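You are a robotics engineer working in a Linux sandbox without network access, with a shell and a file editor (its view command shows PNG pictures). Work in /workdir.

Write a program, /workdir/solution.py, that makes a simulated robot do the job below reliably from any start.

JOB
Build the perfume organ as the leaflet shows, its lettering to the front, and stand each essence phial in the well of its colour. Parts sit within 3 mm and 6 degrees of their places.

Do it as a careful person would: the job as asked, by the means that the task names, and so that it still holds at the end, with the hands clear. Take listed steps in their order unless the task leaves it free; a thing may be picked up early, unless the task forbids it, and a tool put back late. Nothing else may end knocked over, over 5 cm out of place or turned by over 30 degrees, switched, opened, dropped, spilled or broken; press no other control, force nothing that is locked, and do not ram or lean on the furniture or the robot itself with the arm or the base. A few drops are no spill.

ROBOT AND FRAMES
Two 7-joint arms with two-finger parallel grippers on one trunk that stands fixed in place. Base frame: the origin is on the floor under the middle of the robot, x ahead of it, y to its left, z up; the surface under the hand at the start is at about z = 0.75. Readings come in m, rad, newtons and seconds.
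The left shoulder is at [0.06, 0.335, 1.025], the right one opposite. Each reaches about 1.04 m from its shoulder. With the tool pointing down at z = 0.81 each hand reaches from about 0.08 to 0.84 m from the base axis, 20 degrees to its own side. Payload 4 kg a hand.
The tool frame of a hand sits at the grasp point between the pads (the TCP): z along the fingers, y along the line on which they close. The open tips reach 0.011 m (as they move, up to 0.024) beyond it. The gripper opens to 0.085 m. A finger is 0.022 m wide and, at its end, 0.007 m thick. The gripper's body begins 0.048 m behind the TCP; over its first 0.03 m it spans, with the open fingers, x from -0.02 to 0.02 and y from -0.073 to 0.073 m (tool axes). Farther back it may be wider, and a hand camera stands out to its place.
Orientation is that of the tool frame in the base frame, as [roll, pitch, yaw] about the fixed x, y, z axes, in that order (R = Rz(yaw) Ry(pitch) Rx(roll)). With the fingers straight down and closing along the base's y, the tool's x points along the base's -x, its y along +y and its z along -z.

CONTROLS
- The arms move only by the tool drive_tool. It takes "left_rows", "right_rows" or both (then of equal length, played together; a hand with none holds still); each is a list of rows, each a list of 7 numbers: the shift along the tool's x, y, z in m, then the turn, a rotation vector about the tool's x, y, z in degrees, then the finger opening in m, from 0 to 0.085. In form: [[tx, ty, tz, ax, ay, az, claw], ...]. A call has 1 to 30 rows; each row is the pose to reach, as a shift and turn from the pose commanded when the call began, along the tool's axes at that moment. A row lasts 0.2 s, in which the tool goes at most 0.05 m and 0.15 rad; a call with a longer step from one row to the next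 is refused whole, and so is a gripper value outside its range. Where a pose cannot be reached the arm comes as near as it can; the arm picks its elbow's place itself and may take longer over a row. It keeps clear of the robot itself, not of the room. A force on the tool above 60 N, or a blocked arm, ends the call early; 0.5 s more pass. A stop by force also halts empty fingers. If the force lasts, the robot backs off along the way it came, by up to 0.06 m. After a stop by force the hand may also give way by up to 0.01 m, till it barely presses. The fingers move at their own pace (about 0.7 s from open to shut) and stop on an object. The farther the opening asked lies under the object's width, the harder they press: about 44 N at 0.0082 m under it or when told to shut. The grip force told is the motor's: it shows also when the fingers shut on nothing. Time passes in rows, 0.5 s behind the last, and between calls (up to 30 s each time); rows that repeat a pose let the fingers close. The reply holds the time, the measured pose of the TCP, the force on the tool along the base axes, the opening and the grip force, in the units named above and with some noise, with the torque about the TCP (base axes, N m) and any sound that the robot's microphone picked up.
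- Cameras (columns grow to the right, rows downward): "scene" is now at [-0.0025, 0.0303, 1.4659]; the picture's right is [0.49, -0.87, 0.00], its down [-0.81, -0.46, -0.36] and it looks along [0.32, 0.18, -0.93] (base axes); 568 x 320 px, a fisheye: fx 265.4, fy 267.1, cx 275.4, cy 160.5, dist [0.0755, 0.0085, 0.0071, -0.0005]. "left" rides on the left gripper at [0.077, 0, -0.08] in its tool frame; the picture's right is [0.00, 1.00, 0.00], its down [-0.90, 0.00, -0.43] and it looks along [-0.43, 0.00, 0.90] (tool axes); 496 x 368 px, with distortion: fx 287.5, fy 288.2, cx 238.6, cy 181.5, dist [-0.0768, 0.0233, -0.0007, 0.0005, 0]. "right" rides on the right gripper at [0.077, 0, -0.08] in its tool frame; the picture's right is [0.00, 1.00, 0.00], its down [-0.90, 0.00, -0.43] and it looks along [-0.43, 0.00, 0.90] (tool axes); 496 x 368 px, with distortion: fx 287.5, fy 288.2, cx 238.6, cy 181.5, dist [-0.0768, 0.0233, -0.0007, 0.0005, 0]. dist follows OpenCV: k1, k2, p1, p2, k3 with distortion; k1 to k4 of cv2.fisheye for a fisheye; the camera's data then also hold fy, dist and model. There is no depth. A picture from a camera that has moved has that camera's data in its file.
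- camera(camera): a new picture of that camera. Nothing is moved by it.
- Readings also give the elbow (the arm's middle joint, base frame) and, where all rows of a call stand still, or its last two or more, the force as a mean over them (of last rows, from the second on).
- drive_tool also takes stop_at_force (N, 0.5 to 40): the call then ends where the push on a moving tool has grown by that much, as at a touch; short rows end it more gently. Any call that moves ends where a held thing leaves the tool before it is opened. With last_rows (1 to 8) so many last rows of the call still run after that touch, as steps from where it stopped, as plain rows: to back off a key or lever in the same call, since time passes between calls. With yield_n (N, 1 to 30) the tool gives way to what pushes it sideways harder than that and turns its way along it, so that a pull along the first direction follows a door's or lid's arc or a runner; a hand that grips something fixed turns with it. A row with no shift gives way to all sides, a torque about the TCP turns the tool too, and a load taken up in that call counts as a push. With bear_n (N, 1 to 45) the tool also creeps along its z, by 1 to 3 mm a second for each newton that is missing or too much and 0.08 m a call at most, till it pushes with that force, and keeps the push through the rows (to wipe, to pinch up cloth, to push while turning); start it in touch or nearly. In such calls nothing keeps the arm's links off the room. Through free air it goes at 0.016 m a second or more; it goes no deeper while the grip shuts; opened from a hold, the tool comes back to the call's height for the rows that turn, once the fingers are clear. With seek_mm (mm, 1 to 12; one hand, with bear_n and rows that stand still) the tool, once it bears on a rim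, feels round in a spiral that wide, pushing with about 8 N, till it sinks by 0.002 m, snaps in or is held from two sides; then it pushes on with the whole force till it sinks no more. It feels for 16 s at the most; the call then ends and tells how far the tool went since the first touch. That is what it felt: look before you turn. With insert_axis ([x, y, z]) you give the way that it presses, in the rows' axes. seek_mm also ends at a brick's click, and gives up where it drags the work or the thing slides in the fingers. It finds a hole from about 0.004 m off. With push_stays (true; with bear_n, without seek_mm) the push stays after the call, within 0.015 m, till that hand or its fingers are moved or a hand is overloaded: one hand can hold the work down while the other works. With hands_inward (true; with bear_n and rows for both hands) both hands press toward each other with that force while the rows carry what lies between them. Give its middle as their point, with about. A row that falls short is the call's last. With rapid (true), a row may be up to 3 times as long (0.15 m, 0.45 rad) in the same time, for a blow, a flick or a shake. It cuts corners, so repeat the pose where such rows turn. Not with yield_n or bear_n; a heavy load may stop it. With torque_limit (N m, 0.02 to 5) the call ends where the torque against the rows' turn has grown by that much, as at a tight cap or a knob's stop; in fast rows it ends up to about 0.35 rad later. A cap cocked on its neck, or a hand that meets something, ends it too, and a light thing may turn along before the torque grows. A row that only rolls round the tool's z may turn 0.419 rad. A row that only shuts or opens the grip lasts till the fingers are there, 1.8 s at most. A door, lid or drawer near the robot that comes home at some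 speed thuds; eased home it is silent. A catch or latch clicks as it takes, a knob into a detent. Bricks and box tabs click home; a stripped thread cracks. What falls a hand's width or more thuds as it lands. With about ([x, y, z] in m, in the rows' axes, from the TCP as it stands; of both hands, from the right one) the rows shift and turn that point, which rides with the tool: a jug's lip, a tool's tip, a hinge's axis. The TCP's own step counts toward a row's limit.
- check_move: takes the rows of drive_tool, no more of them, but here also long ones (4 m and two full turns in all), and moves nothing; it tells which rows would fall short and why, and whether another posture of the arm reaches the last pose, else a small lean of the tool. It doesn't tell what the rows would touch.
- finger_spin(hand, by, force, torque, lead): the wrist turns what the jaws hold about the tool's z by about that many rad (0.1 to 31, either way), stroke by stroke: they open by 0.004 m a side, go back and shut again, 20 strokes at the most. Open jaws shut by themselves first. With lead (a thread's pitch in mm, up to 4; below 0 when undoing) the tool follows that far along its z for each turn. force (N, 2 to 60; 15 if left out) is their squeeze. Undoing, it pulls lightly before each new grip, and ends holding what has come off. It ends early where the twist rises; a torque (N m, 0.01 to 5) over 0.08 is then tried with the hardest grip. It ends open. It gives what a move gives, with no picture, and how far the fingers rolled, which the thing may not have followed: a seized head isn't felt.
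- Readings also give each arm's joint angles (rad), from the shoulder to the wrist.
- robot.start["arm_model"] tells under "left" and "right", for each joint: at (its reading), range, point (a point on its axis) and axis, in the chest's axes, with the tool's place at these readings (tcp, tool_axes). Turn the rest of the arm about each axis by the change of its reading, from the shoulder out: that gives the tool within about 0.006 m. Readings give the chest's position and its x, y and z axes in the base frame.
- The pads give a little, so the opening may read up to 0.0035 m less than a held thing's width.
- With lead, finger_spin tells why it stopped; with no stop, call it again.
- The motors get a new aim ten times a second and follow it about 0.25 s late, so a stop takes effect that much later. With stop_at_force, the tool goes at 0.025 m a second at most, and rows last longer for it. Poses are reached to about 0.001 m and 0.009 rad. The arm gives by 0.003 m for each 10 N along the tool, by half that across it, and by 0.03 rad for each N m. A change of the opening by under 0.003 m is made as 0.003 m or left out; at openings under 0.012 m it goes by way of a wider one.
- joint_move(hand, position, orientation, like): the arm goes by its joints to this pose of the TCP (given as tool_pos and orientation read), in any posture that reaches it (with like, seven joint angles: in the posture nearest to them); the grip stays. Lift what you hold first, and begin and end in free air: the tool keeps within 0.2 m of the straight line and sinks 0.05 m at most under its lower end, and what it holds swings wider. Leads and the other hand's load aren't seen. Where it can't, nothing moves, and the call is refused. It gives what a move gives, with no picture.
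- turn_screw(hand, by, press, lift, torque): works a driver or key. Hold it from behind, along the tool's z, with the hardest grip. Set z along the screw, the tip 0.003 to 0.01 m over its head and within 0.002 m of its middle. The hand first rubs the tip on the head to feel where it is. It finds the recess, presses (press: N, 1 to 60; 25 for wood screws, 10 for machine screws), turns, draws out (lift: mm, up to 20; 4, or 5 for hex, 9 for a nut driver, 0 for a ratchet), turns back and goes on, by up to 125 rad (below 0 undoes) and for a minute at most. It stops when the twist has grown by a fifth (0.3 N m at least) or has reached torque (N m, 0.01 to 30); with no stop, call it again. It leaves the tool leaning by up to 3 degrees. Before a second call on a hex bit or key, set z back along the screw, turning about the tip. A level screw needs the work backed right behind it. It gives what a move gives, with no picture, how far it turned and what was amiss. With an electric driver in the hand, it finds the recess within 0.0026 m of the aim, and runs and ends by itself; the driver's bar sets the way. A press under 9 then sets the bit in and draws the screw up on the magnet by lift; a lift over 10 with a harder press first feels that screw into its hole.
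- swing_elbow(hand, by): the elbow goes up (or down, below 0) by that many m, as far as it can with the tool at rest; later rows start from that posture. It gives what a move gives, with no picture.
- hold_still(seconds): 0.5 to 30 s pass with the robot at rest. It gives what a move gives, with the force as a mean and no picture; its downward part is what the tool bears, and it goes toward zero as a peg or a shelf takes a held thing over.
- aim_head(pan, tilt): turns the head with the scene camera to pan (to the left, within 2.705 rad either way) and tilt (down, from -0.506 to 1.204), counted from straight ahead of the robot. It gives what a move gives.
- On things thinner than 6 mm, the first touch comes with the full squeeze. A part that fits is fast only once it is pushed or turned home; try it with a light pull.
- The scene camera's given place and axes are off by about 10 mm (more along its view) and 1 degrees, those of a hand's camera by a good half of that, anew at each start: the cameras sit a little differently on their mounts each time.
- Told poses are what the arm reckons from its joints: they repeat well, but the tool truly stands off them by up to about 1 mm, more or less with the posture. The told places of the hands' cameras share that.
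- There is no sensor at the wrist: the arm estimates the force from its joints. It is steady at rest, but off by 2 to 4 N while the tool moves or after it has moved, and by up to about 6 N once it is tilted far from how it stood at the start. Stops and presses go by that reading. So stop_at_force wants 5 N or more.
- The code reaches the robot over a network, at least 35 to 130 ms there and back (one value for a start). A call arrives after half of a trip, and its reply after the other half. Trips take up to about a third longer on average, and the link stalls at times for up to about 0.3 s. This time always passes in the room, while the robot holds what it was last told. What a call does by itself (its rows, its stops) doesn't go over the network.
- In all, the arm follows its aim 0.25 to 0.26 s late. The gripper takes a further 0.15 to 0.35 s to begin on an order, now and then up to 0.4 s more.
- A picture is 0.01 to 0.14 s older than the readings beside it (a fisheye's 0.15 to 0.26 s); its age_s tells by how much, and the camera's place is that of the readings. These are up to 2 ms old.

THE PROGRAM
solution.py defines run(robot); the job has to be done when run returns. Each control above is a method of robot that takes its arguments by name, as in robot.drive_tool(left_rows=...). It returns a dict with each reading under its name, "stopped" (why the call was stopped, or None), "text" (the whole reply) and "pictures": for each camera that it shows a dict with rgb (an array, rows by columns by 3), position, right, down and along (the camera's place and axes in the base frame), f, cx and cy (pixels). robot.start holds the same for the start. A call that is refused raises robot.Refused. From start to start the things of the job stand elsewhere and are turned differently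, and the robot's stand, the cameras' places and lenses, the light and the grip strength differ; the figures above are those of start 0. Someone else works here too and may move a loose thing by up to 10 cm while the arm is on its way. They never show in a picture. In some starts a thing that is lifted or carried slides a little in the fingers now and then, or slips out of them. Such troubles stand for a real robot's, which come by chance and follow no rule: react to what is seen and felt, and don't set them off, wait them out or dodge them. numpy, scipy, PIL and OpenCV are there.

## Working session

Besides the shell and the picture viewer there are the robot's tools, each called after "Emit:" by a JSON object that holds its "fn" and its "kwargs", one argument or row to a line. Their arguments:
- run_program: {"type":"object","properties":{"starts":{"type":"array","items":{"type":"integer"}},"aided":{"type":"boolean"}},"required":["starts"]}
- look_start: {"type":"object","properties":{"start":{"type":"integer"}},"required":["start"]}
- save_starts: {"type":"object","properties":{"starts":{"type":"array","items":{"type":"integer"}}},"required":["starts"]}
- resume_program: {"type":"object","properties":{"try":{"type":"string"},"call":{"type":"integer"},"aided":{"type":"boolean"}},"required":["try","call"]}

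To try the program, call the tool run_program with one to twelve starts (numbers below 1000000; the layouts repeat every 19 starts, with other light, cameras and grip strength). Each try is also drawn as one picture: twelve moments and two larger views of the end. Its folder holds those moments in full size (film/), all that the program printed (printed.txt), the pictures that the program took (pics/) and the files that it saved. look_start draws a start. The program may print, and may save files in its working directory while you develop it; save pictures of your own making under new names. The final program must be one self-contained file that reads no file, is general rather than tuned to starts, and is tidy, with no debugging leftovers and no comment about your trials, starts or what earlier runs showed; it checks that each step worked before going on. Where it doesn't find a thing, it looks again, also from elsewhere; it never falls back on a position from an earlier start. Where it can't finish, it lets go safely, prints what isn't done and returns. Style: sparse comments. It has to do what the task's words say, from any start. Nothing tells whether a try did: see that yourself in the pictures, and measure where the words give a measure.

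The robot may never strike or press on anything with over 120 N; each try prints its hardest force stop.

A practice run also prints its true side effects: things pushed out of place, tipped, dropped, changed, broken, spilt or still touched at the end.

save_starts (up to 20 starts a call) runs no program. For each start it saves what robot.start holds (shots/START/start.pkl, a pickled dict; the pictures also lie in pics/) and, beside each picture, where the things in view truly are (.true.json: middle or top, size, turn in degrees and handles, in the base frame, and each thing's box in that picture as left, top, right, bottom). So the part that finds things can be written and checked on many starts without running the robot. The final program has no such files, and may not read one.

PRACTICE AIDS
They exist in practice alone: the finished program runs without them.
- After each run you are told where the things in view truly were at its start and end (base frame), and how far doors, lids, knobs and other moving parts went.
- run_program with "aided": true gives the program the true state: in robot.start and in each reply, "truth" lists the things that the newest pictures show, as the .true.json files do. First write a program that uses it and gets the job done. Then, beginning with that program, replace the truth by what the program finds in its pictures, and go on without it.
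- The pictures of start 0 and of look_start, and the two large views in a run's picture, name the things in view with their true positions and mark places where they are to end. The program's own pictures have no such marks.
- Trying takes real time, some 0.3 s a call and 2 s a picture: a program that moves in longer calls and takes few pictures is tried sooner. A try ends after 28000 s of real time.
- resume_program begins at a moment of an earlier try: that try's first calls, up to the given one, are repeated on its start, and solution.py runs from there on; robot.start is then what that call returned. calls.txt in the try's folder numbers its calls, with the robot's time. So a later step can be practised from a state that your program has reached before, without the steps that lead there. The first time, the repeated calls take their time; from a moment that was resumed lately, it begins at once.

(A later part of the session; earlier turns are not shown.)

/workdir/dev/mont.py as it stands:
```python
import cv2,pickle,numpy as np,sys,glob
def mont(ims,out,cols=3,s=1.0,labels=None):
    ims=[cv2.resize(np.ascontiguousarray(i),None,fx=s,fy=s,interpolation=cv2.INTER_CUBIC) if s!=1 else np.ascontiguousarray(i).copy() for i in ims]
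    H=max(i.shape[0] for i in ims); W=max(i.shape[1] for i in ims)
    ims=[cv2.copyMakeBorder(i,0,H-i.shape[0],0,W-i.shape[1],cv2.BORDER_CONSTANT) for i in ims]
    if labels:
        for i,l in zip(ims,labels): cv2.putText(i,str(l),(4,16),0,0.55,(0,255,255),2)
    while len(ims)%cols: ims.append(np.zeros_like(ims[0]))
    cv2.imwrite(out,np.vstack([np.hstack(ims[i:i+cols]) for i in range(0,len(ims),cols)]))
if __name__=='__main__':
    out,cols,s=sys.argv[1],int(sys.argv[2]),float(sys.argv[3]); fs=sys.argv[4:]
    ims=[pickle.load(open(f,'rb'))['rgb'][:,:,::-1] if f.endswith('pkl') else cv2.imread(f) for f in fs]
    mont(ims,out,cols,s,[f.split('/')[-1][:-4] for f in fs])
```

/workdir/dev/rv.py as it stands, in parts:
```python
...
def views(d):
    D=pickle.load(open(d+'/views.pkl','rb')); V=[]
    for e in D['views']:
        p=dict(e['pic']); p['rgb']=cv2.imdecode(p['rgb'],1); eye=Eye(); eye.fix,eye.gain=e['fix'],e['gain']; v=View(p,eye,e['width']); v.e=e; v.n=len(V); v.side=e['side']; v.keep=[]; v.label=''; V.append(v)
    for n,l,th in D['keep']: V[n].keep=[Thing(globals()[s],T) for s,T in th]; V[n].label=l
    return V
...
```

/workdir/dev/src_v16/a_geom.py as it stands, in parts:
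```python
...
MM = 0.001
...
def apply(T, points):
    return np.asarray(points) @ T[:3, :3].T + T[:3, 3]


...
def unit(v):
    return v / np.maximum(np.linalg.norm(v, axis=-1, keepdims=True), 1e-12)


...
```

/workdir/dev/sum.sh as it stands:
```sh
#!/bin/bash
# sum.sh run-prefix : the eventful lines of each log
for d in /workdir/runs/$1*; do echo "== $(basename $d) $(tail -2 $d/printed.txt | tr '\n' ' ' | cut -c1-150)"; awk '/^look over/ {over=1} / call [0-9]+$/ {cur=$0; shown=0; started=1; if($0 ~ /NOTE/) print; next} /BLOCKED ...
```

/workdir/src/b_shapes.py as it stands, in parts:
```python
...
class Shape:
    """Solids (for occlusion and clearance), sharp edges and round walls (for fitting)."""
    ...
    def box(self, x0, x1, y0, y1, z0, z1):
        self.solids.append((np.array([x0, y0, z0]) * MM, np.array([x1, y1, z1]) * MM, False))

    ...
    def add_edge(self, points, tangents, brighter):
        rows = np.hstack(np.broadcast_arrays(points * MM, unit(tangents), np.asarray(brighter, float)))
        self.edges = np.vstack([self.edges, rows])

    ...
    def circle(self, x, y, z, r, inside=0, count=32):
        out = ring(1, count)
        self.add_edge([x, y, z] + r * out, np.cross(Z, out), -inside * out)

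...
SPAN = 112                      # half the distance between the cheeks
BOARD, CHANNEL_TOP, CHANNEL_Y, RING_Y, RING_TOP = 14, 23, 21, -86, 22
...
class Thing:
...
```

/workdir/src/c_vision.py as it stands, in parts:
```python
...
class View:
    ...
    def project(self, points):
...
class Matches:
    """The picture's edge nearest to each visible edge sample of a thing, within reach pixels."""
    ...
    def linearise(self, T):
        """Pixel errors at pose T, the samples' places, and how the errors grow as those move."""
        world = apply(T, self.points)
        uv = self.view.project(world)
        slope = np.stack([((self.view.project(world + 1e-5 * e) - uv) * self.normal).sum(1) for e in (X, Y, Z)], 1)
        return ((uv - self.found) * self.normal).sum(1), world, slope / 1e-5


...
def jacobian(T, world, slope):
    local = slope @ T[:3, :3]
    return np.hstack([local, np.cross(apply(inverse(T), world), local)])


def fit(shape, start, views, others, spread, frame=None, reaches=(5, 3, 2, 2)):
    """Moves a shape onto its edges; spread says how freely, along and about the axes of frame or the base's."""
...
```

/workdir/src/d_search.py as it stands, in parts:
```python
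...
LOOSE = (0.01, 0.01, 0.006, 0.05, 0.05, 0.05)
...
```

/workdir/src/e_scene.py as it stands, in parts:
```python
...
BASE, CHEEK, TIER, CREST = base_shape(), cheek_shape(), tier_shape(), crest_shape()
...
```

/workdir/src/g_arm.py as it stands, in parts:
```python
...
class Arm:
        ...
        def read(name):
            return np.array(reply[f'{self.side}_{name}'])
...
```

```bash
cd /workdir && ls runs | tail -20 && ls shots | tr '\n' ' ' && ls data | tr '\n' ' ' && cat dev/rv.py && cat dev/sub.py && cat dev/stat.py && nproc
```

```text
015_start19
015_start20
015_start21
015_start24
016_start21
016_start23
016_start24
016_start25
017_start24
018_start24
019_start0
020_start0
021_start23
021_start25
021_start26
021_start27
022_start27
022_start28
022_start29
022_start31
0 1 10 11 12 13 14 15 16 17 18 2 3 4 5 6 7 8 9 c19.pkl c22.pkl c30.pkl c39.pkl c40.pkl c42.pkl c44.pkl c46.pkl c47.pkl c48.pkl c50.pkl c51.pkl c52.pkl c54.pkl c56.pkl s19.pkl s22.pkl s30.pkl s39.pkl s40.pkl s42.pkl s44.pkl s46.pkl s47.pkl s48.pkl s50.pkl s51.pkl s52.pkl s54.pkl s56.pkl w19.pkl w22.pkl w30.pkl w39.pkl w40.pkl w42.pkl w44.pkl w46.pkl w47.pkl w48.pkl w50.pkl w51.pkl w52.pkl w54.pkl w56.pkl # usage: rv.py run_dir out n n n ...  : overlays of the logged views
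exec(open('/workdir/dev/load.py').read())
def views(d):
    D=pickle.load(open(d+'/views.pkl','rb')); V=[]
    for e in D['views']:
        p=dict(e['pic']); p['rgb']=cv2.imdecode(p['rgb'],1); eye=Eye(); eye.fix,eye.gain=e['fix'],e['gain']; v=View(p,eye,e['width']); v.e=e; v.n=len(V); v.side=e['side']; v.keep=[]; v.label=''; V.append(v)
    for n,l,th in D['keep']: V[n].keep=[Thing(globals()[s],T) for s,T in th]; V[n].label=l
    return V
def scene_of(v):
    S=Scene()
    for t in S.things: t.T=v.e['world'][t.name]
    return S
if __name__=='__main__':
    V=views(sys.argv[1]); s=float(sys.argv[2]); ns=[int(a) for a in sys.argv[3:]]
    mont([overlay(V[n],V[n].keep,s) for n in ns],'/workdir/v/a.png',max(1,min(len(ns),int(4/s))),labels=['%d %s'%(n%len(V),V[n].label) for n in ns])
def sub(f,*pairs):
    f='/workdir/src/'+f if not f.startswith(('/','dev/')) else f
    s=open(f).read()
    for a,b in zip(pairs[::2],pairs[1::2]):
        assert s.count(a)==1,(f,a,s.count(a)); s=s.replace(a,b)
    open(f,'w').write(s)
import glob,re,sys,collections,numpy as np
np.set_printoptions(precision=1,suppress=True,linewidth=170)
num=lambda s:np.array([float(x) for x in re.findall(r'-?\d+\.\d*(?:e[-+]\d+)?',s)])
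R=collections.defaultdict(list)
for d in sorted(sum((glob.glob('/workdir/runs/'+p+'*') for p in sys.argv[2:]),[])):
    cur=None
    for l in open(d+'/log.txt'):
        m=re.match(r'(\w+ )?(cheek|tier|crest|phial|pot) (left|right) .*call',l)
        if m: cur=dict(run=d[-11:],kind=m[2],arm=m[3],ev=[],name=l.split(' '+m[3]+' ')[0]); R[m[2]].append(cur)
        elif cur and re.match(r' (in|BLOCKED|SEEK) ',l): cur['ev'].append((l.split()[0],num(l.split(']')[0])))
for k,v in R.items():
    v=[c for c in v if c['ev']]; print(k,len(v),'blocked',sum(c['ev'][0][0]!='in' for c in v),'twice',sum(len(c['ev'])>2 for c in v),'mean in',np.mean([c['ev'][0][1] for c in v if c['ev'][0][0]=='in'],0),'sd',np.std([c['ev'][0][1] for c in v if c['ev'][0][0]=='in'],0))
for c in R[sys.argv[1]]:
    if c['ev'] and (sys.argv[1]=='cheek' or c['ev'][0][0]!='in'): print(c['run'],c['name'],c['arm'],*['%s %s'%(a[:2],b[:4]) for a,b in c['ev']])
2
```

View /workdir/start0/pics/000_scene.png

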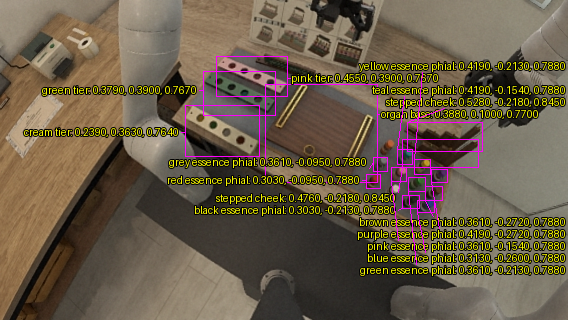

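```bash
cd /workdir && dev/sum.sh 022 150 30; cat dev/load.py
```

```text
== 022_start27 The perfume organ is built and filled. calls 485 sim 875.7 pics 148 real 729 
== 022_start28 The perfume organ is built and filled. calls 544 sim 1042.0 pics 163 real 841 
left cheek right 2.2 call 85
 BLOCKED [-0.2 -0.8  7.7 -6.7  0.1 -3.2] [0.  1.2 0.4] stopped in row 11 
 SEEK [ -0.4   2.9   2.3 -13.7   1.3 -13.9] [ 1.2 -0.3  6.6] None
right cheek right 2.0 call 129
 BLOCKED [ 0.2  1.1  5.4 -4.1  0.5 -1. ] [0.4 0.8 0.6] stopped in row 13 
 SEEK [ -0.3   1.5   0.9 -18.1   1.8 -25. ] [-5.5  3.2  7.4] None
crest left 2.2 call 210
TROUBLE 220 ('the crest slipped out of the fingers',) stopped in row 5 (left hand): the held thing left the tool; the commanded pose is now the measur
  found crest 0.82 hue 0.3 lean 0 [573.3 290.3 758. ]
== 022_start29 The perfume organ is built and filled. calls 547 sim 1004.0 pics 172 real 821 
left cheek left 6.2 call 65
 BLOCKED [-0.   0.6  7.1 -2.3  0.7  1.2] [0.6 1.6 0.8] stopped in row 10 
 SEEK [ 0.6  1.6  1.  -6.3  5.1 13.8] [1.1 3.1 5. ] None
cream tier left 2.1 call 150
TROUBLE 158 ('the fingers meet something at the cream tier',) None
cream tier left 2.1 call 171
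TROUBLE 179 ('the fingers meet something at the cream tier',) None
cream tier left 2.9 call 191
TROUBLE 199 ('the fingers meet something at the cream tier',) None
== 022_start31 The perfume organ is built and filled. calls 549 sim 1024.5 pics 167 real 848 
left cheek left 3.1 call 67
 BLOCKED [-0.2  1.   6.  -4.4 -0.8 -6.8] [0.  0.9 1.3] stopped in row 10 
 SEEK [ -0.4   1.5   0.9 -27.4  -4.4 -13.1] [-0.5 -2.7  0.8] stopped in row 3 (left hand): it sank and bears again, or is
strip pot right 2.4 call 447
TROUBLE 460 ('the base is not where it was',) None
strip pot right 3.2 call 482
TROUBLE 488 ('the strip pot is not where it was',) None
  found strip pot 0.73 hue 0.4 lean 0 [212.6 148.7 751. ]
import sys,glob,pickle,time,os; sys.path.insert(0,'/workdir/dev')
exec("".join(open(f).read() for f in sorted(glob.glob("/workdir/src/*.py"))))
dbg=lambda *a:None; seen=keep=lambda *a:None
from mont import mont
np.set_printoptions(precision=2,suppress=True,linewidth=170)
STARTS=sorted(int(f.split('/s')[-1][:-4]) for f in glob.glob('/workdir/data/s*.pkl'))
def load(k,cal=False):
    d=pickle.load(open(f'/workdir/data/s{k}.pkl','rb')); eyes={'left':Eye(),'right':Eye()}; V=[]
    if cal:
        for s,f in pickle.load(open(f'/workdir/data/c{k}.pkl','rb'))['fix'].items(): eyes[s].fix=f
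    for e in d['log']:
        p=dict(e['pic']); p['rgb']=cv2.imdecode(p['rgb'],1); v=View(p,eyes[e['side']],e['width']); v.tag,v.side,v.e,v.n=e["tag"],e["side"],e,len(V); V.append(v)
    return V,eyes,d['truth']
def bgr(v): return np.uint8(v.rgb[:,:,::-1]).copy()
def overlay(view,things,s=2,im=None):
    im=cv2.resize(bgr(view),None,fx=s,fy=s,interpolation=cv2.INTER_CUBIC) if im is None else im
    for thing in things:
        if thing.T is None: continue
        m=Matches(view,thing,[t for t in things if t is not thing],2)
        if not len(m.points): continue
        uv=view.project(apply(thing.T,m.points)); e=m.linearise(thing.T)[0]
        for a,w,r in zip(uv,m.weight,e): cv2.circle(im,tuple(int(x) for x in (a+.5)*s*16-8),14,(0,255,0) if w>.5 and abs(r)<.9 else (0,0,255),-1,cv2.LINE_AA,4)
    return im
WOOD_=np.array([118,88,72.])
def loadn(k):
    V,eyes,tr=load(k,True); c=pickle.load(open(f'/workdir/data/c{k}.pkl','rb'))
    P=np.array([[x,y,14] for x in range(-90,91,10) for y in range(-60,101,10)])*MM
    for s in ('right','left'):
        cs=np.array([c_ for c_ in (v.colour(apply(c['base'][s],P)) for v in V if v.side==s) if c_ is not None]); eyes[s].gain=WOOD_/np.median(cs,0)
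    return V,eyes,tr,c
def world(k):
    S=Scene(); w=pickle.load(open(f'/workdir/data/w{k}.pkl','rb'))
    for p in S.things: p.T=w[p.name]
    return S
```

```bash
cd /workdir && grep -n "cream tier" runs/022_start29/log.txt | cut -c1-160 | head -40; python3 dev/rv.py runs/022_start29 1 0 1 2 3 4 5 10 11 12 13 14 15
```

```text
8:  found cream tier 1.00 hue 0.1 lean 0 [327.1 211.4 750.4]
80:cream tier left 2.1 call 150
81:  confirm cream tier [52] 1.00 1.00 224 hue 0.1 [-0.3 -0.4 -0.1  1.9 -0.1 -0.6]
82:  confirm cream tier [53] 1.00 0.99 194 hue 0.1 [ 0.2 -0.1 -0.   1.3 -0.2  0.1]
83:TROUBLE 158 ('the fingers meet something at the cream tier',) None
87:  confirm cream tier [54, 55, 56, 57, 58, 59] 0.99 0.98 1456 hue 0.1 [-0.   0.5  0.2 -2.8 -0.2  0. ]
90:cream tier left 2.1 call 171
91:  confirm cream tier [60] 1.00 1.00 222 hue 0.1 [ 0.1  0.1 -0.3 -1.4  0.  -0.4]
92:  confirm cream tier [61] 1.00 1.00 193 hue 0.1 [-0.1  0.1  0.2 -0.8 -0.1  0.2]
93:TROUBLE 179 ('the fingers meet something at the cream tier',) None
97:  confirm cream tier [62, 63, 64, 65, 66, 67] 0.99 0.97 1456 hue 0.1 [0.  0.  0.  2.4 0.1 0.3]
100:cream tier left 2.9 call 191
101:  confirm cream tier [68] 1.00 1.00 237 hue 0.1 [-0.   0.   0.  -0.1 -0.  -0.3]
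102:  confirm cream tier [69] 0.98 0.95 172 hue 0.2 [ 0.2  0.4 -0.  -0.5 -0.2  0.4]
103:TROUBLE 199 ('the fingers meet something at the cream tier',) None
107:  confirm cream tier [70, 71, 72, 73, 74, 75] 0.99 0.99 1455 hue 0.1 [-0.1 -0.2  0.1  2.  -0.3 -0.1]
110:cream tier left 3.3 call 211
111:  confirm cream tier [76] 1.00 1.00 217 hue 0.1 [-0.1  0.2  0.2 -0.9 -0.  -0.3]
112:  confirm cream tier [77] 1.00 1.00 219 hue 0.0 [ 0.4 -0.2 -0.  -0.9 -0.2 -0.5]
113:  confirm cream tier [78] 1.00 1.00 219 hue 0.1 [-0.1 -0.1  0.1 -0.1  0.2  0.3]
120:  confirm cream tier [81] 1.00 1.00 217 hue 0.3 [ 0.7  0.4  0.   1.6  0.1 -3.2]
```

View /workdir/v/a.png

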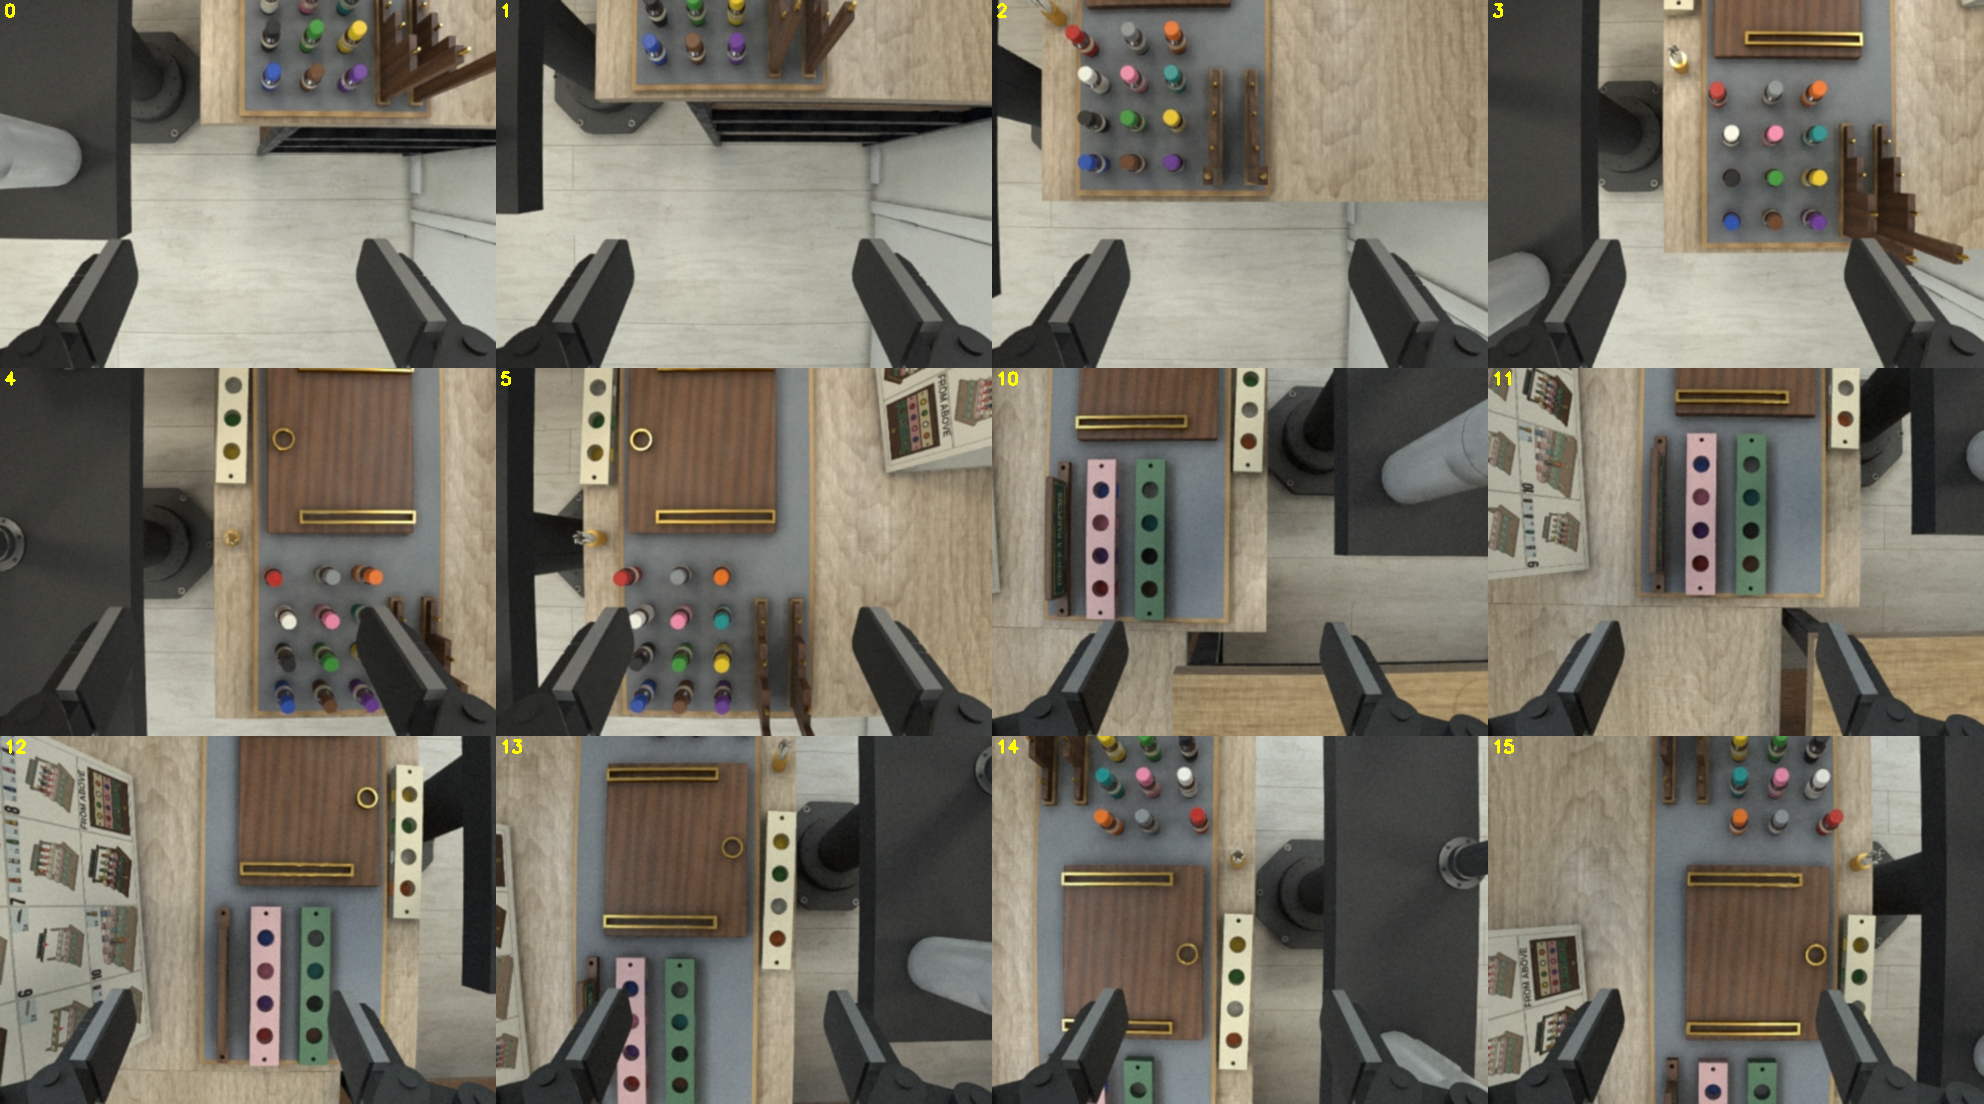

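```bash
cd /workdir && for r in runs/021* runs/022* runs/016*; do echo == $r; awk '/^strip pot/ {p=1} /^look over/ {p=0} p' $r/log.txt | cut -c1-130 | head -14; done 2>&1 | head -150
```

```text
== runs/021_start23
strip pot right 2.4 call 531
   refit | 0.65 0.57 40 [ 0.2  0.3 -0.5  0.  -0.2 -0. ] | 0.73 0.69 39 [  1.3  -0.4  -3.4 -30.5   2.4  -0.2]
  confirm strip pot [161] 0.65 0.57 40 hue 0.3 [-0.1 -0.4 -0.5 -0.1  0.2 -0. ]
   refit | 0.72 0.69 40 [-0.  -0.1 -0.5  0.  -0.4 -0. ] | 0.78 0.75 40 [ 2.  -0.1 -7.1 -0.4 90.4  0.2]
  confirm strip pot [162] 0.72 0.69 40 hue 0.4 [-0.1  0.1 -0.5 -0.2  0.3 -0. ]
  confirm strip pot [163] 0.90 0.90 40 hue 0.3 [-0.5 -0.3 -0.8 -0.   0.5 -0. ]
 grip 23.1 [-1.9 -2.8  1.7]
 hand 164 0.94 0.94 18 [ 0.   0.1  0.1  0.  -0.1 -0. ]
 seat 0.56 131 [ 0.2  0.2 -0.6  0.1 -0.1 -4.8]
 hand 165 1.00 1.00 18 [-0. -0.  0.  0. -0. -0.]
 seat 0.58 96 [ 0.2  0.3 -0.5  0.1 -0.1 -1.8]
 in [-0.2  0.  -0.5  2.3 -2.4  4.8] [-2.6 -3.9  0.9] stopped in row 16 
  confirm strip pot [166] 0.80 0.72 20 hue 0.3 [-1.  -0.3 -0.   0.1 -0.  -0. ]
== runs/021_start25
strip pot right 6.5 call 433
  confirm strip pot [136] 0.91 0.90 40 hue 0.1 [-0.1 -0.5 -0.6 -0.1 -0.2 -0. ]
  confirm strip pot [137] 0.89 0.87 40 hue 0.1 [ 0.5  0.  -0.2  0.  -0.2  0. ]
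  confirm strip pot [138] 0.97 0.95 40 hue 0.3 [ 0.9 -0.3 -0.1 -0.3 -0.  -0. ]
 grip 23.7 [ 0.3 -0.9  0.9]
 hand 139 0.77 0.73 20 [-0.5  0.   0.4 -0.  -0.8  0. ]
 seat 0.69 108 [-0.4  1.   0.2 -0.   0.1  5.2]
 hand 140 0.97 0.88 20 [-0.1  0.1  0.2 -0.  -0.1  0. ]
 seat 0.70 51 [ 0.1  0.3 -0.2 -0.1 -0.   3.8]
 BLOCKED [0.1 0.6 7.1 2.2 4.3 4.7] [ 0.4 -1.2 -0.1] stopped in row 10 
 SEEK [ 2.3 -0.9 -0.9  8.   1.3  5.2] [1.6 0.2 1.3] stopped in row 3 (right hand): it sank and bears again, or i
  confirm strip pot [141] 0.83 0.77 20 hue 0.7 [-0.6 -1.   0.   0.1 -0.2 -0. ]
== runs/021_start26
strip pot right 3.5 call 443
   refit | 0.73 0.63 33 [ 0.8 -0.4 -0.2 -0.   0.  -0. ] | 0.75 0.59 33 [ 1.3  0.3 -2.8 26.   1.3  0.1]
  confirm strip pot [136] 0.73 0.63 33 hue 0.2 [-0.9 -0.  -0.2  0.  -0.  -0. ]
  confirm strip pot [137] 0.79 0.73 37 hue 0.2 [ 0.2 -0.4 -0.2 -0.2 -0.  -0. ]
  confirm strip pot [138] 0.82 0.83 38 hue 0.4 [-0.4  0.  -0.4  0.2  0.4 -0. ]
 grip 23.7 [-0.3  1.8 -0.8]
 hand 139 0.81 0.71 18 [-0.1  0.1 -0.1  0.   0.1  0. ]
 seat 0.89 187 [-0.4  0.4 -0.5 -0.2 -0.7  2.1]
 hand 140 0.95 0.95 19 [ 0.1  0.1 -0.1  0.   0.3  0. ]
 seat 0.89 119 [-0.1  0.6  0.  -0.2 -0.4  0.3]
 in [ 0.6  0.4 -0.   4.2 -1.8  0.3] [1.1 0.4 0.5] stopped in row 15 
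   refit | 0.62 0.60 13 [-0.4 -0.  -0.  -0.  -0.   0. ] | 0.77 0.69 26 [ -4.4  -0.8   9.3 -41.7  18.8  -0. ]
  confirm strip pot [141] 0.62 0.60 13 hue 0.5 [ 0.4  0.  -0.   0.   0.   0. ]
== runs/021_start27
strip pot right 1.9 call 615
  confirm strip pot [198] 0.76 0.65 39 hue 0.2 [-0.4 -0.3 -0.4 -0.3  0.1 -0. ]
    nb red phial 198 0.89 116
  confirm strip pot [199] 0.79 0.72 39 hue 0.4 [ 0.  -0.3 -0.5 -0.3  0.1  0. ]
  confirm strip pot [200] 0.82 0.79 40 hue 0.0 [-0.5 -0.3 -0.9 -0.   0.6 -0. ]
 grip 23.6 [ 1.6 -0.9 -1.3]
 hand 201 0.98 0.97 19 [-0.3  0.1 -0.3  0.  -0.2  0. ]
 seat 0.80 161 [ 0.3 -0.5 -0.3 -0.4  0.2 -4.3]
   refit | 0.60 0.66 21 [-3.1 -0.3 -1.6 -0.   3.3  0. ] | 0.89 0.92 20 [ -3.3   0.    4.1   0.  125.    0. ]
 SLID 202 0.89 0.92 20 [ -1.4   0.   -3.9  -0.  125.   -0. ]
 seat 0.89 54 [ 0.1  0.1 -0.1 -0.2  0.1  0.7]
 BLOCKED [-0.9 -0.1  4.8 -3.7  8.  -4. ] [ 3.4 -2.2 -0.2] stopped in row 16 
 SEEK [ -0.2  -0.2   4.1   0.4   6.  -19.6] [ 0.6 -4.6  5.8] None
   refit | 0.72 0.45 18 [-0.2 -0.3 -0.4 -0.1 -0.1 -0. ] | 0.99 1.00 21 [  3.3   0.   -4.8  -0.1 -40.1   0. ]
== runs/022_start27
strip pot left 2.4 call 448
  confirm strip pot [136] 0.77 0.73 39 hue 0.3 [-0.4 -0.3 -0.2 -0.1  0.1 -0. ]
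  confirm strip pot [137] 0.77 0.77 39 hue 0.3 [ 0.   0.2 -0.4 -0.   0.3 -0. ]
  confirm strip pot [138] 0.90 0.88 39 hue 0.0 [-0.7  0.5 -1.   0.7  0.2 -0. ]
 grip 23.6 [-1.6 -0.5  0.5]
 hand 139 0.95 0.94 19 [-0.2  0.1 -0.  -0.1 -0.4 -0. ]
 seat 0.58 121 [ 0.7  0.  -0.6 -0.2 -0.1 -0.8]
 hand 140 0.95 0.81 19 [ 0.  -0.1  0.1  0.  -0.   0. ]
 seat 0.57 87 [ 0.   0.2 -0.2 -0.  -0.1  0.2]
 in [ 0.1  0.6  0.4  6.4  0.4 -5. ] [-1.8  1.4  0.7] stopped in row 15 
  confirm strip pot [141] 1.00 1.00 19 hue 0.2 [0.  0.2 0.2 0.1 0.  0. ]
== runs/022_start28
strip pot left 2.4 call 498
  confirm strip pot [151] 0.91 0.90 39 hue 1.4 [-0.1 -0.2 -0.4  0.   0.3 -0. ]
  confirm strip pot [152] 0.88 0.82 39 hue 1.2 [-0.1  0.2 -0.4 -0.3  0.5  0. ]
  confirm strip pot [153] 0.90 0.84 39 hue 0.0 [-0.4  0.1 -0.6  0.2  0.3 -0. ]
 grip 23.1 [ 0.8 -0.4  0.7]
 hand 154 0.94 0.95 17 [-0.4 -0.1  0.1 -0.  -0.8  0. ]
 seat 0.51 127 [-0.3  0.4 -0.8  0.  -0.2 -1.4]
 hand 155 0.88 0.57 17 [-0.1 -0.   0.1 -0.  -0.2 -0. ]
 seat 0.63 85 [ 0.8  0.1 -0.6  0.  -0.1 -0.4]
 in [ 0.3 -0.3  0.1 -0.7 -5.9  4.9] [-0.5  1.8  3.4] None
  confirm strip pot [156] 0.85 0.78 20 hue 1.3 [-0.3 -0.1  0.1  0.   0.   0. ]
== runs/022_start29
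strip pot left 2.4 call 510
   refit | 0.72 0.65 40 [-0.   0.1 -0.2  0.1 -0.  -0. ] | 0.80 0.79 40 [  0.7   0.2  -3.7   7.8 106.5  -0.5]
  confirm strip pot [160] 0.72 0.65 40 hue 0.5 [-0.  -0.1 -0.2 -0.   0.1 -0. ]
   refit | 0.71 0.62 40 [-0.   0.3 -0.4 -0.3 -0.3 -0. ] | 0.82 0.81 40 [  1.7   0.1  -5.7 -12.2 100.4   0.8]
  confirm strip pot [161] 0.71 0.62 40 hue 0.3 [-0.1 -0.2 -0.4  0.4  0.1 -0. ]
  confirm strip pot [162] 0.85 0.77 40 hue 0.2 [-0.9  0.4 -0.9  0.4  0.3 -0. ]
 grip 24.1 [ 2.1 -0.6  0.1]
 hand 163 1.00 1.00 19 [-0.3 -0.   0.1  0.  -0.6  0. ]
 seat 0.63 168 [ 0.1 -0.4 -0.3 -0.3 -0.  -4. ]
 hand 164 0.95 0.79 19 [ 0.  0.  0. -0.  0. -0.]
 seat 0.62 107 [ 0.5  0.3 -0.6 -0.  -0.1 -1.7]
 in [ 0.2  0.2  0.1  6.  -4.4 -2.3] [ 1.4 -0.8  1.6] stopped in row 16 
  confirm strip pot [165] 0.90 0.73 20 hue 2.0 [-0.1  0.1  0.1  0.   0.   0. ]
== runs/022_start31
strip pot right 2.4 call 447
   refit | 0.66 0.62 39 [ 0.   0.1 -0.2  0.3 -0.  -0. ] | 0.66 0.66 40 [ 0.3  0.8 -1.2 26.4  5.1  0.5]
  confirm strip pot [136] 0.66 0.62 39 hue 0.1 [ 0.  -0.1 -0.2 -0.3 -0.1 -0. ]
   refit | 0.72 0.71 39 [ 0.3  0.  -0.3  0.2 -0.2 -0. ] | 0.72 0.70 39 [ 0.6  0.1 -0.9  3.2 -2.7  0. ]
  confirm strip pot [137] 0.72 0.71 39 hue 0.3 [-0.2 -0.2 -0.3 -0.3  0.1 -0. ]
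  confirm strip pot [138] 0.82 0.75 39 hue 0.1 [-0.3 -0.5 -0.5 -0.   0.4 -0. ]
 grip 23.1 [ 4.1 -0.5 -2.9]
 hand 139 0.99 0.99 16 [ 0.   0.2  0.1 -0.  -0.1 -0. ]
 seat 0.49 123 [ 0.2  0.1 -0.9 -0.  -0.2 -2.1]
TROUBLE 460 ('the base is not where it was',) None
 hand 140 1.00 1.00 16 [-0.1 -0.   0.1  0.  -0.3  0. ]
   refit | 0.67 0.51 39 [-0.9 -0.4 -0.  -0.   0.1  0. ] | 0.70 0.51 40 [-0.5 -0.2 -3.6 -0.3 89.4 -0. ]
  confirm strip pot [141] 0.67 0.51 39 hue 0.1 [ 0.6  0.8 -0.   0.1 -0.   0. ]
   refit | 0.75 0.70 2182 [-0.1  0.2 -0.3  1.3  1.6 -2.2] | 0.75 0.70 2178 [-0.1  0.2 -0.3  1.3  1.9 -2.1]
== runs/016_start21
strip pot right 3.5 call 449
  confirm strip pot [136] 0.81 0.77 40 hue 0.1 [-0.5  0.4 -0.6  0.5  0.1  0. ]
  confirm strip pot [137] 0.89 0.88 40 hue 0.0 [-0.8  0.4 -0.7  0.3  0.1  0. ]
  confirm strip pot [138] 0.96 0.95 40 hue 0.2 [-0.7  0.3 -0.1  0.   0.1  0. ]
 grip 23.0 [ 1.9 -2.1 -0.7]
 hand 139 1.00 1.00 20 [-0.1  0.1  0.1 -0.  -0.2  0. ]
 seat 0.79 77 [-2.1  0.2 -0.  -0.2 -0.1  4.2]
 hand 140 0.95 0.80 20 [-0.1 -0.   0.1 -0.  -0.1  0. ]
 seat 0.72 48 [-0.3  0.1 -0.3 -0.1 -0.1  1.9]
 BLOCKED [-0.   0.4  7.3  1.2  6.3 -2.1] [ 0.4 -0.8  1.1] stopped in row 7 (
 SEEK [ 2.1 -0.3 -0.3  6.1 -2.8 -0.9] [ 0.6 -1.3  1.1] stopped in row 3 (right hand): it sank and bears again, or i
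  confirm strip pot [141] 0.85 0.80 20 hue 4.3 [ 1.  -0.7  0.1  0.   0.  -0. ]
== runs/016_start23
== runs/016_start24
strip pot right 2.4 call 497
  confirm strip pot [154] 0.87 0.84 40 hue 0.6 [-0.3 -0.7 -0.3 -0.2 -0.  -0. ]
  confirm strip pot [155] 0.79 0.73 39 hue 0.2 [-0.4 -0.1 -0.5 -0.5 -0.  -0. ]
  confirm strip pot [156] 0.90 0.84 39 hue 0.2 [-0.8 -0.4 -1.  -1.1 -0.2 -0. ]
 grip 24.0 [-1.5  0.1  1.7]
 hand 157 0.99 0.96 19 [ 0.  -0.  -0.1  0.   0.1  0. ]
 seat 0.71 63 [-0.7 -0.2 -0.  -0.1 -0.   2.9]
 hand 158 0.84 0.58 19 [ 0.1 -0.  -0.1  0.   0.3  0. ]
 seat 0.63 40 [-0.3  0.3 -0.3 -0.1 -0.1  3.9]
 in [ 0.9 -0.5 -0.2 -5.4 -2.9  1. ] [-0.5 -0.7  5.4] None
  confirm strip pot [159] 0.84 0.81 19 hue 0.9 [ 0.8 -0.3  0.2 -0.1  0.   0. ]
== runs/016_start25
strip pot right 2.8 call 575
  confirm strip pot [187] 0.87 0.84 40 hue 0.4 [-0.9  0.5 -0.  -0.3 -0.2 -0. ]
  confirm strip pot [188] 0.89 0.87 40 hue 0.2 [-0.2 -0.2 -0.1 -0.5 -0.3 -0. ]
  confirm strip pot [189] 0.88 0.84 40 hue 0.2 [-0.4  0.2  0.  -0.3  0.1 -0. ]
 grip 23.7 [ 1.9 -1.3  0.2]
 hand 190 0.90 0.81 19 [-0.3  0.2  0.1 -0.1 -0.6  0. ]
 seat 0.88 69 [ 0.8  2.3 -0.1 -0.1 -0.2 -5.1]
 hand 191 0.99 1.00 19 [ 0.  -0.1  0.   0.1 -0.  -0. ]
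 seat 0.78 33 [-0.2  0.   0.1  0.  -0.1 -3.2]
 BLOCKED [-0.2 -0.4  6.9 -3.  -1.9 -0.2] [ 1.5 -2.3  1.2] stopped in row 10 
 SEEK [ 2.5  0.1 -1.  -5.   2.1 -0.2] [ 1.2 -0.9  0.6] stopped in row 3 (right hand): it sank and bears again, or i
   refit | 0.72 0.68 20 [ 1.4  0.1 -0.  -0.   0.   0. ] | 0.98 0.82 19 [  1.9  -0.8  -0.7 -31.7  -3.6   0. ]
  confirm strip pot [192] 0.98 0.82 19 hue 0.0 [-0.7 -2.  -0.7 -5.3 31.5  0.1]
```

```bash
cd /workdir && python3 dev/rv.py runs/022_start31 2 136 138 139 141
```

```text
(no output)
```

View /workdir/v/a.png

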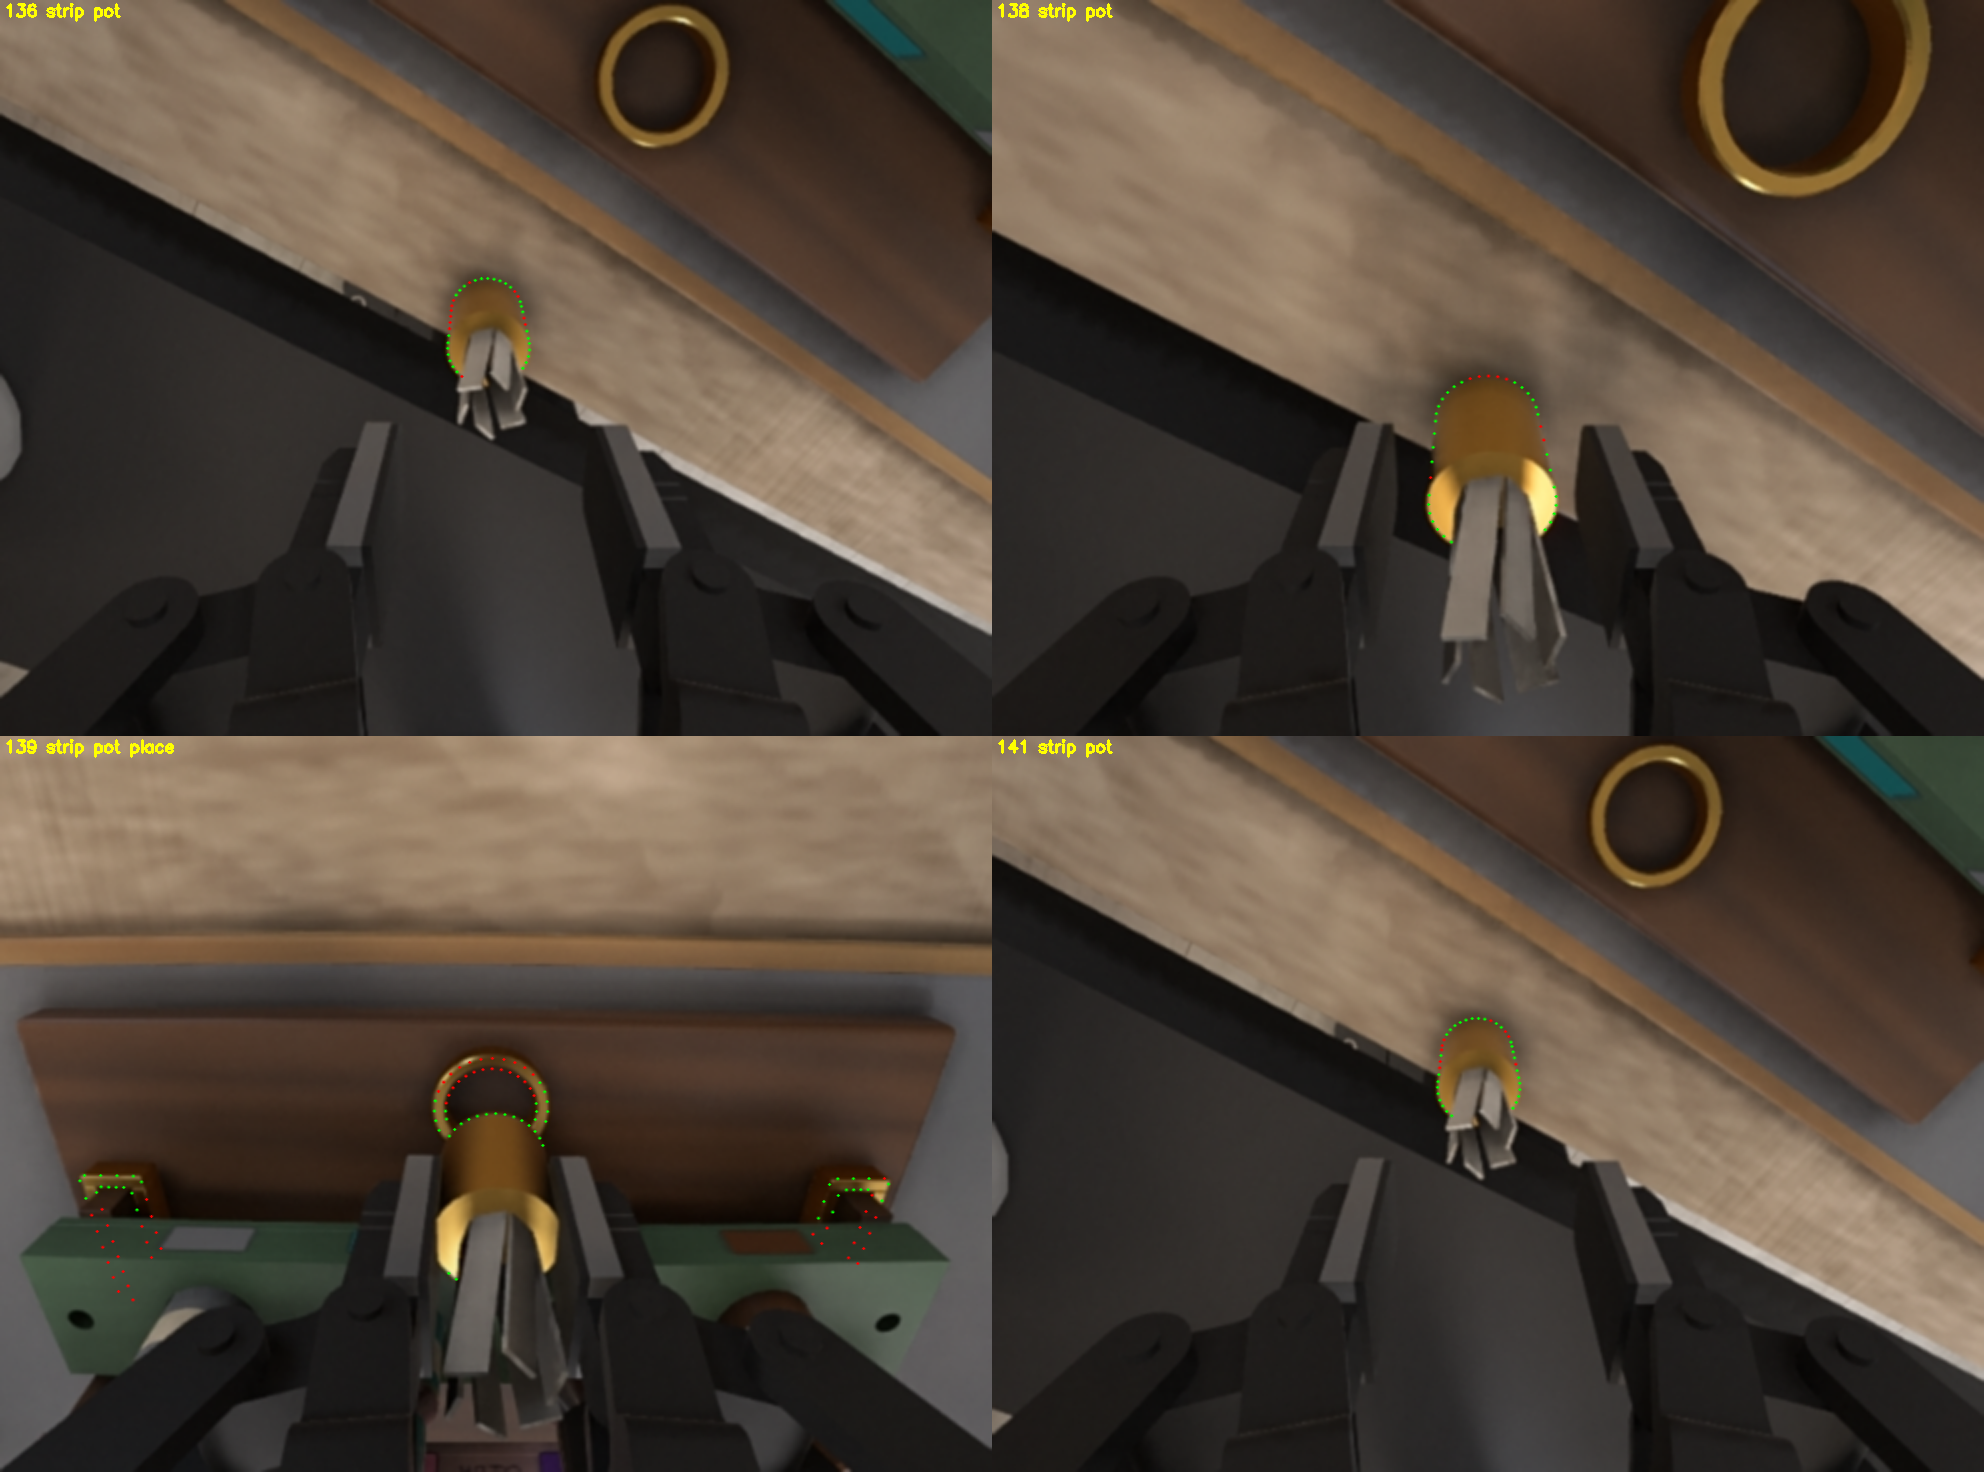

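```bash
cd /workdir && cat > dev/t_ring.py <<'EOF'
exec(open('/workdir/dev/rv.py').read().split("if __name__")[0])
from scipy.optimize import least_squares
for d in sorted(glob.glob('/workdir/runs/02[12]*')):
    V=views(d); last={}
    for v in V: last[v.side]=v.eye.fix
    out=[]
    for side in ('left','right'):
        vs=[v for v in V[:28] if v.side==side]
        for v in vs: v.eye.fix=V[[w.n for w in V if w.side==side][-1]].e['fix'] if any(w.side==side and w.n>28 for w in V) else v.eye.fix
        B=V[28].e['world']['base']
        ch=Shape(360,.7); ch.solids=BASE.solids; ch.edges=BASE.edges[:-64]
        obs=[]
        for v in vs:
            f=fit(ch,B,[v],[],LOOSE)
            if f.support<.8 or f.count<150: continue
            # ring edges
            for k,(r,ins) in enumerate(((15.5,1),(12.5,-1))):
                s=Shape(0,.5); s.solids=[]; s.box(-1,1,-1,1,0,1); s.circle(0,RING_Y,RING_TOP,r,ins,48)
                m=Matches(v,Thing(s,f.T),[],3)
                if len(m.points): obs.append((k,f.T,m))
        def res(p):
            e=[]
            for k,T,m in obs:
                P0=m.points; c=np.array([0,RING_Y,RING_TOP])*MM; o=unit(P0-c)
                P=c+p[:3]*MM+o*p[3+k]*MM
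                e.append((((m.view.project(apply(T,P))-m.found)*m.normal).sum(1))*m.weight)
            return np.concatenate(e)
        if obs:
            r=least_squares(res,[0,0,0,15.5,12.5],loss='cauchy',f_scale=.4); print(d[-11:],side,len(obs),r.x)
EOF
python3 dev/t_ring.py
```

```text
021_start23 left 20 [ 0.07 -0.93 -0.05 15.72 12.74]
021_start23 right 20 [ 0.04 -0.99 -0.05 15.77 12.64]
021_start25 left 20 [-0.08 -0.92 -0.25 15.92 12.5 ]
021_start25 right 22 [-0.02 -0.94 -0.25 15.73 12.75]
021_start26 left 22 [ 0.14 -1.07 -0.38 15.81 12.63]
021_start26 right 16 [ 0.1  -1.12 -0.16 15.86 12.54]
021_start27 left 16 [ 0.03 -1.08 -0.41 15.89 12.45]
021_start27 right 20 [-0.   -1.06 -0.22 15.91 12.46]
022_start27 left 16 [ 0.06 -1.06 -0.42 15.91 12.46]
022_start27 right 20 [ 0.03 -1.01 -0.16 15.92 12.47]
022_start28 left 20 [ 0.08 -1.   -0.22 15.76 12.69]
022_start28 right 22 [ 0.04 -1.   -0.07 16.15 12.17]
022_start29 left 22 [ 0.06 -1.06 -0.37 15.95 12.48]
022_start29 right 12 [ 0.06 -0.97 -0.03 15.84 12.54]
022_start31 left 18 [ 0.05 -1.03 -0.28 16.15 12.17]
022_start31 right 16 [-0.   -0.99 -0.13 15.82 12.57]
```

```bash
cd /workdir && cat > dev/t_chan.py <<'EOF'
exec(open('/workdir/dev/rv.py').read().split("if __name__")[0])
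from scipy.optimize import least_squares
def mk(p):
    s=Shape(360,.7); s.solids=BASE.solids
    ow,iw,of,ob,if_,ib,ry,ro,ri,rt=p
    for x in (-SPAN,SPAN):
        for w,f,b,ins in ((ow,of,ob,1),(iw,if_,ib,-1)):
            P=np.linspace(-1,1,26)[1:-1]*80
            for sd in (-1,1):
                s.add_edge(np.c_[0*P+x+sd*w,CHANNEL_Y+P,0*P+CHANNEL_TOP],Y,-sd*ins*X)
                Q=np.linspace(-3,3,5)*(1 if ins<0 else 2)
                s.add_edge(np.c_[x+Q,0*Q+CHANNEL_Y+(b if sd>0 else -f),0*Q+CHANNEL_TOP],X,-sd*ins*Y)
    s.circle(0,ry,rt,ro,1); s.circle(0,ry,rt,ri,-1)
    return s
p0=np.array([9.5,5.5,85.5,85.5,81.5,81.5,-87,15.8,12.6,21.8]); S0=mk(p0)
D=[(mk(p0+e).edges-S0.edges)[:,:3] for e in np.eye(10)]
A=[]
for d in sorted(glob.glob('/workdir/runs/02[12]*')):
    V=views(d); B=V[28].e['world']['base']
    H=np.zeros((10,10)); g=np.zeros(10); n=0
    for v in V[20:28]:
        f=fit(S0,B,[v],[],LOOSE)
        if f.support<.8 or f.count<150: continue
        m=Matches(v,Thing(S0,f.T),[],2); e,w,sl=m.linearise(f.T); J=jacobian(f.T,w,sl); K=np.stack([((sl@f.T[:3,:3])*Dk[m.index]).sum(1) for Dk in D],1)
        W=m.weight/(1+(e/.6)**2); JW=J*W[:,None]; Pj=np.linalg.inv(J.T@JW+np.diag(1/np.square([.001]*3+[.002]*3)))
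        Kr=K-J@Pj@(JW.T@K); er=e-J@Pj@(JW.T@e); H+=Kr.T@(Kr*W[:,None]); g+=Kr.T@(W*er); n+=1
    H+=np.diag([.01]*10); c=np.array([0,0,1,-1,0,0,0,0,0,0.]); H+=1e4*np.outer(c,c)
    x=p0-np.linalg.solve(H,g); A.append(x); print(d[-11:],n,x)
print(np.median(A,0))
EOF
python3 dev/t_chan.py; grep -h -A12 -i "organ base" runs/022_start27/*.txt | head -30
```

```text
021_start23 8 [  9.45   5.54  85.58  85.58  81.64  81.52 -87.03  15.71  12.78  21.84]
021_start25 8 [  9.49   5.48  85.47  85.47  81.59  81.56 -86.99  15.76  12.73  21.69]
021_start26 8 [  9.45   5.52  85.63  85.63  81.59  81.52 -87.1   15.79  12.69  21.73]
021_start27 8 [  9.54   5.43  85.61  85.61  81.52  81.48 -87.04  15.81  12.65  21.77]
022_start27 8 [  9.53   5.43  85.64  85.64  81.55  81.43 -87.07  15.82  12.66  21.74]
022_start28 8 [  9.53   5.46  85.7   85.7   81.54  81.46 -87.12  15.83  12.62  21.74]
022_start29 8 [  9.53   5.45  85.64  85.64  81.55  81.51 -87.05  15.82  12.66  21.77]
022_start31 8 [  9.56   5.43  85.67  85.67  81.55  81.44 -87.06  15.83  12.65  21.77]
[  9.53   5.45  85.64  85.64  81.55  81.49 -87.05  15.81  12.66  21.76]
```

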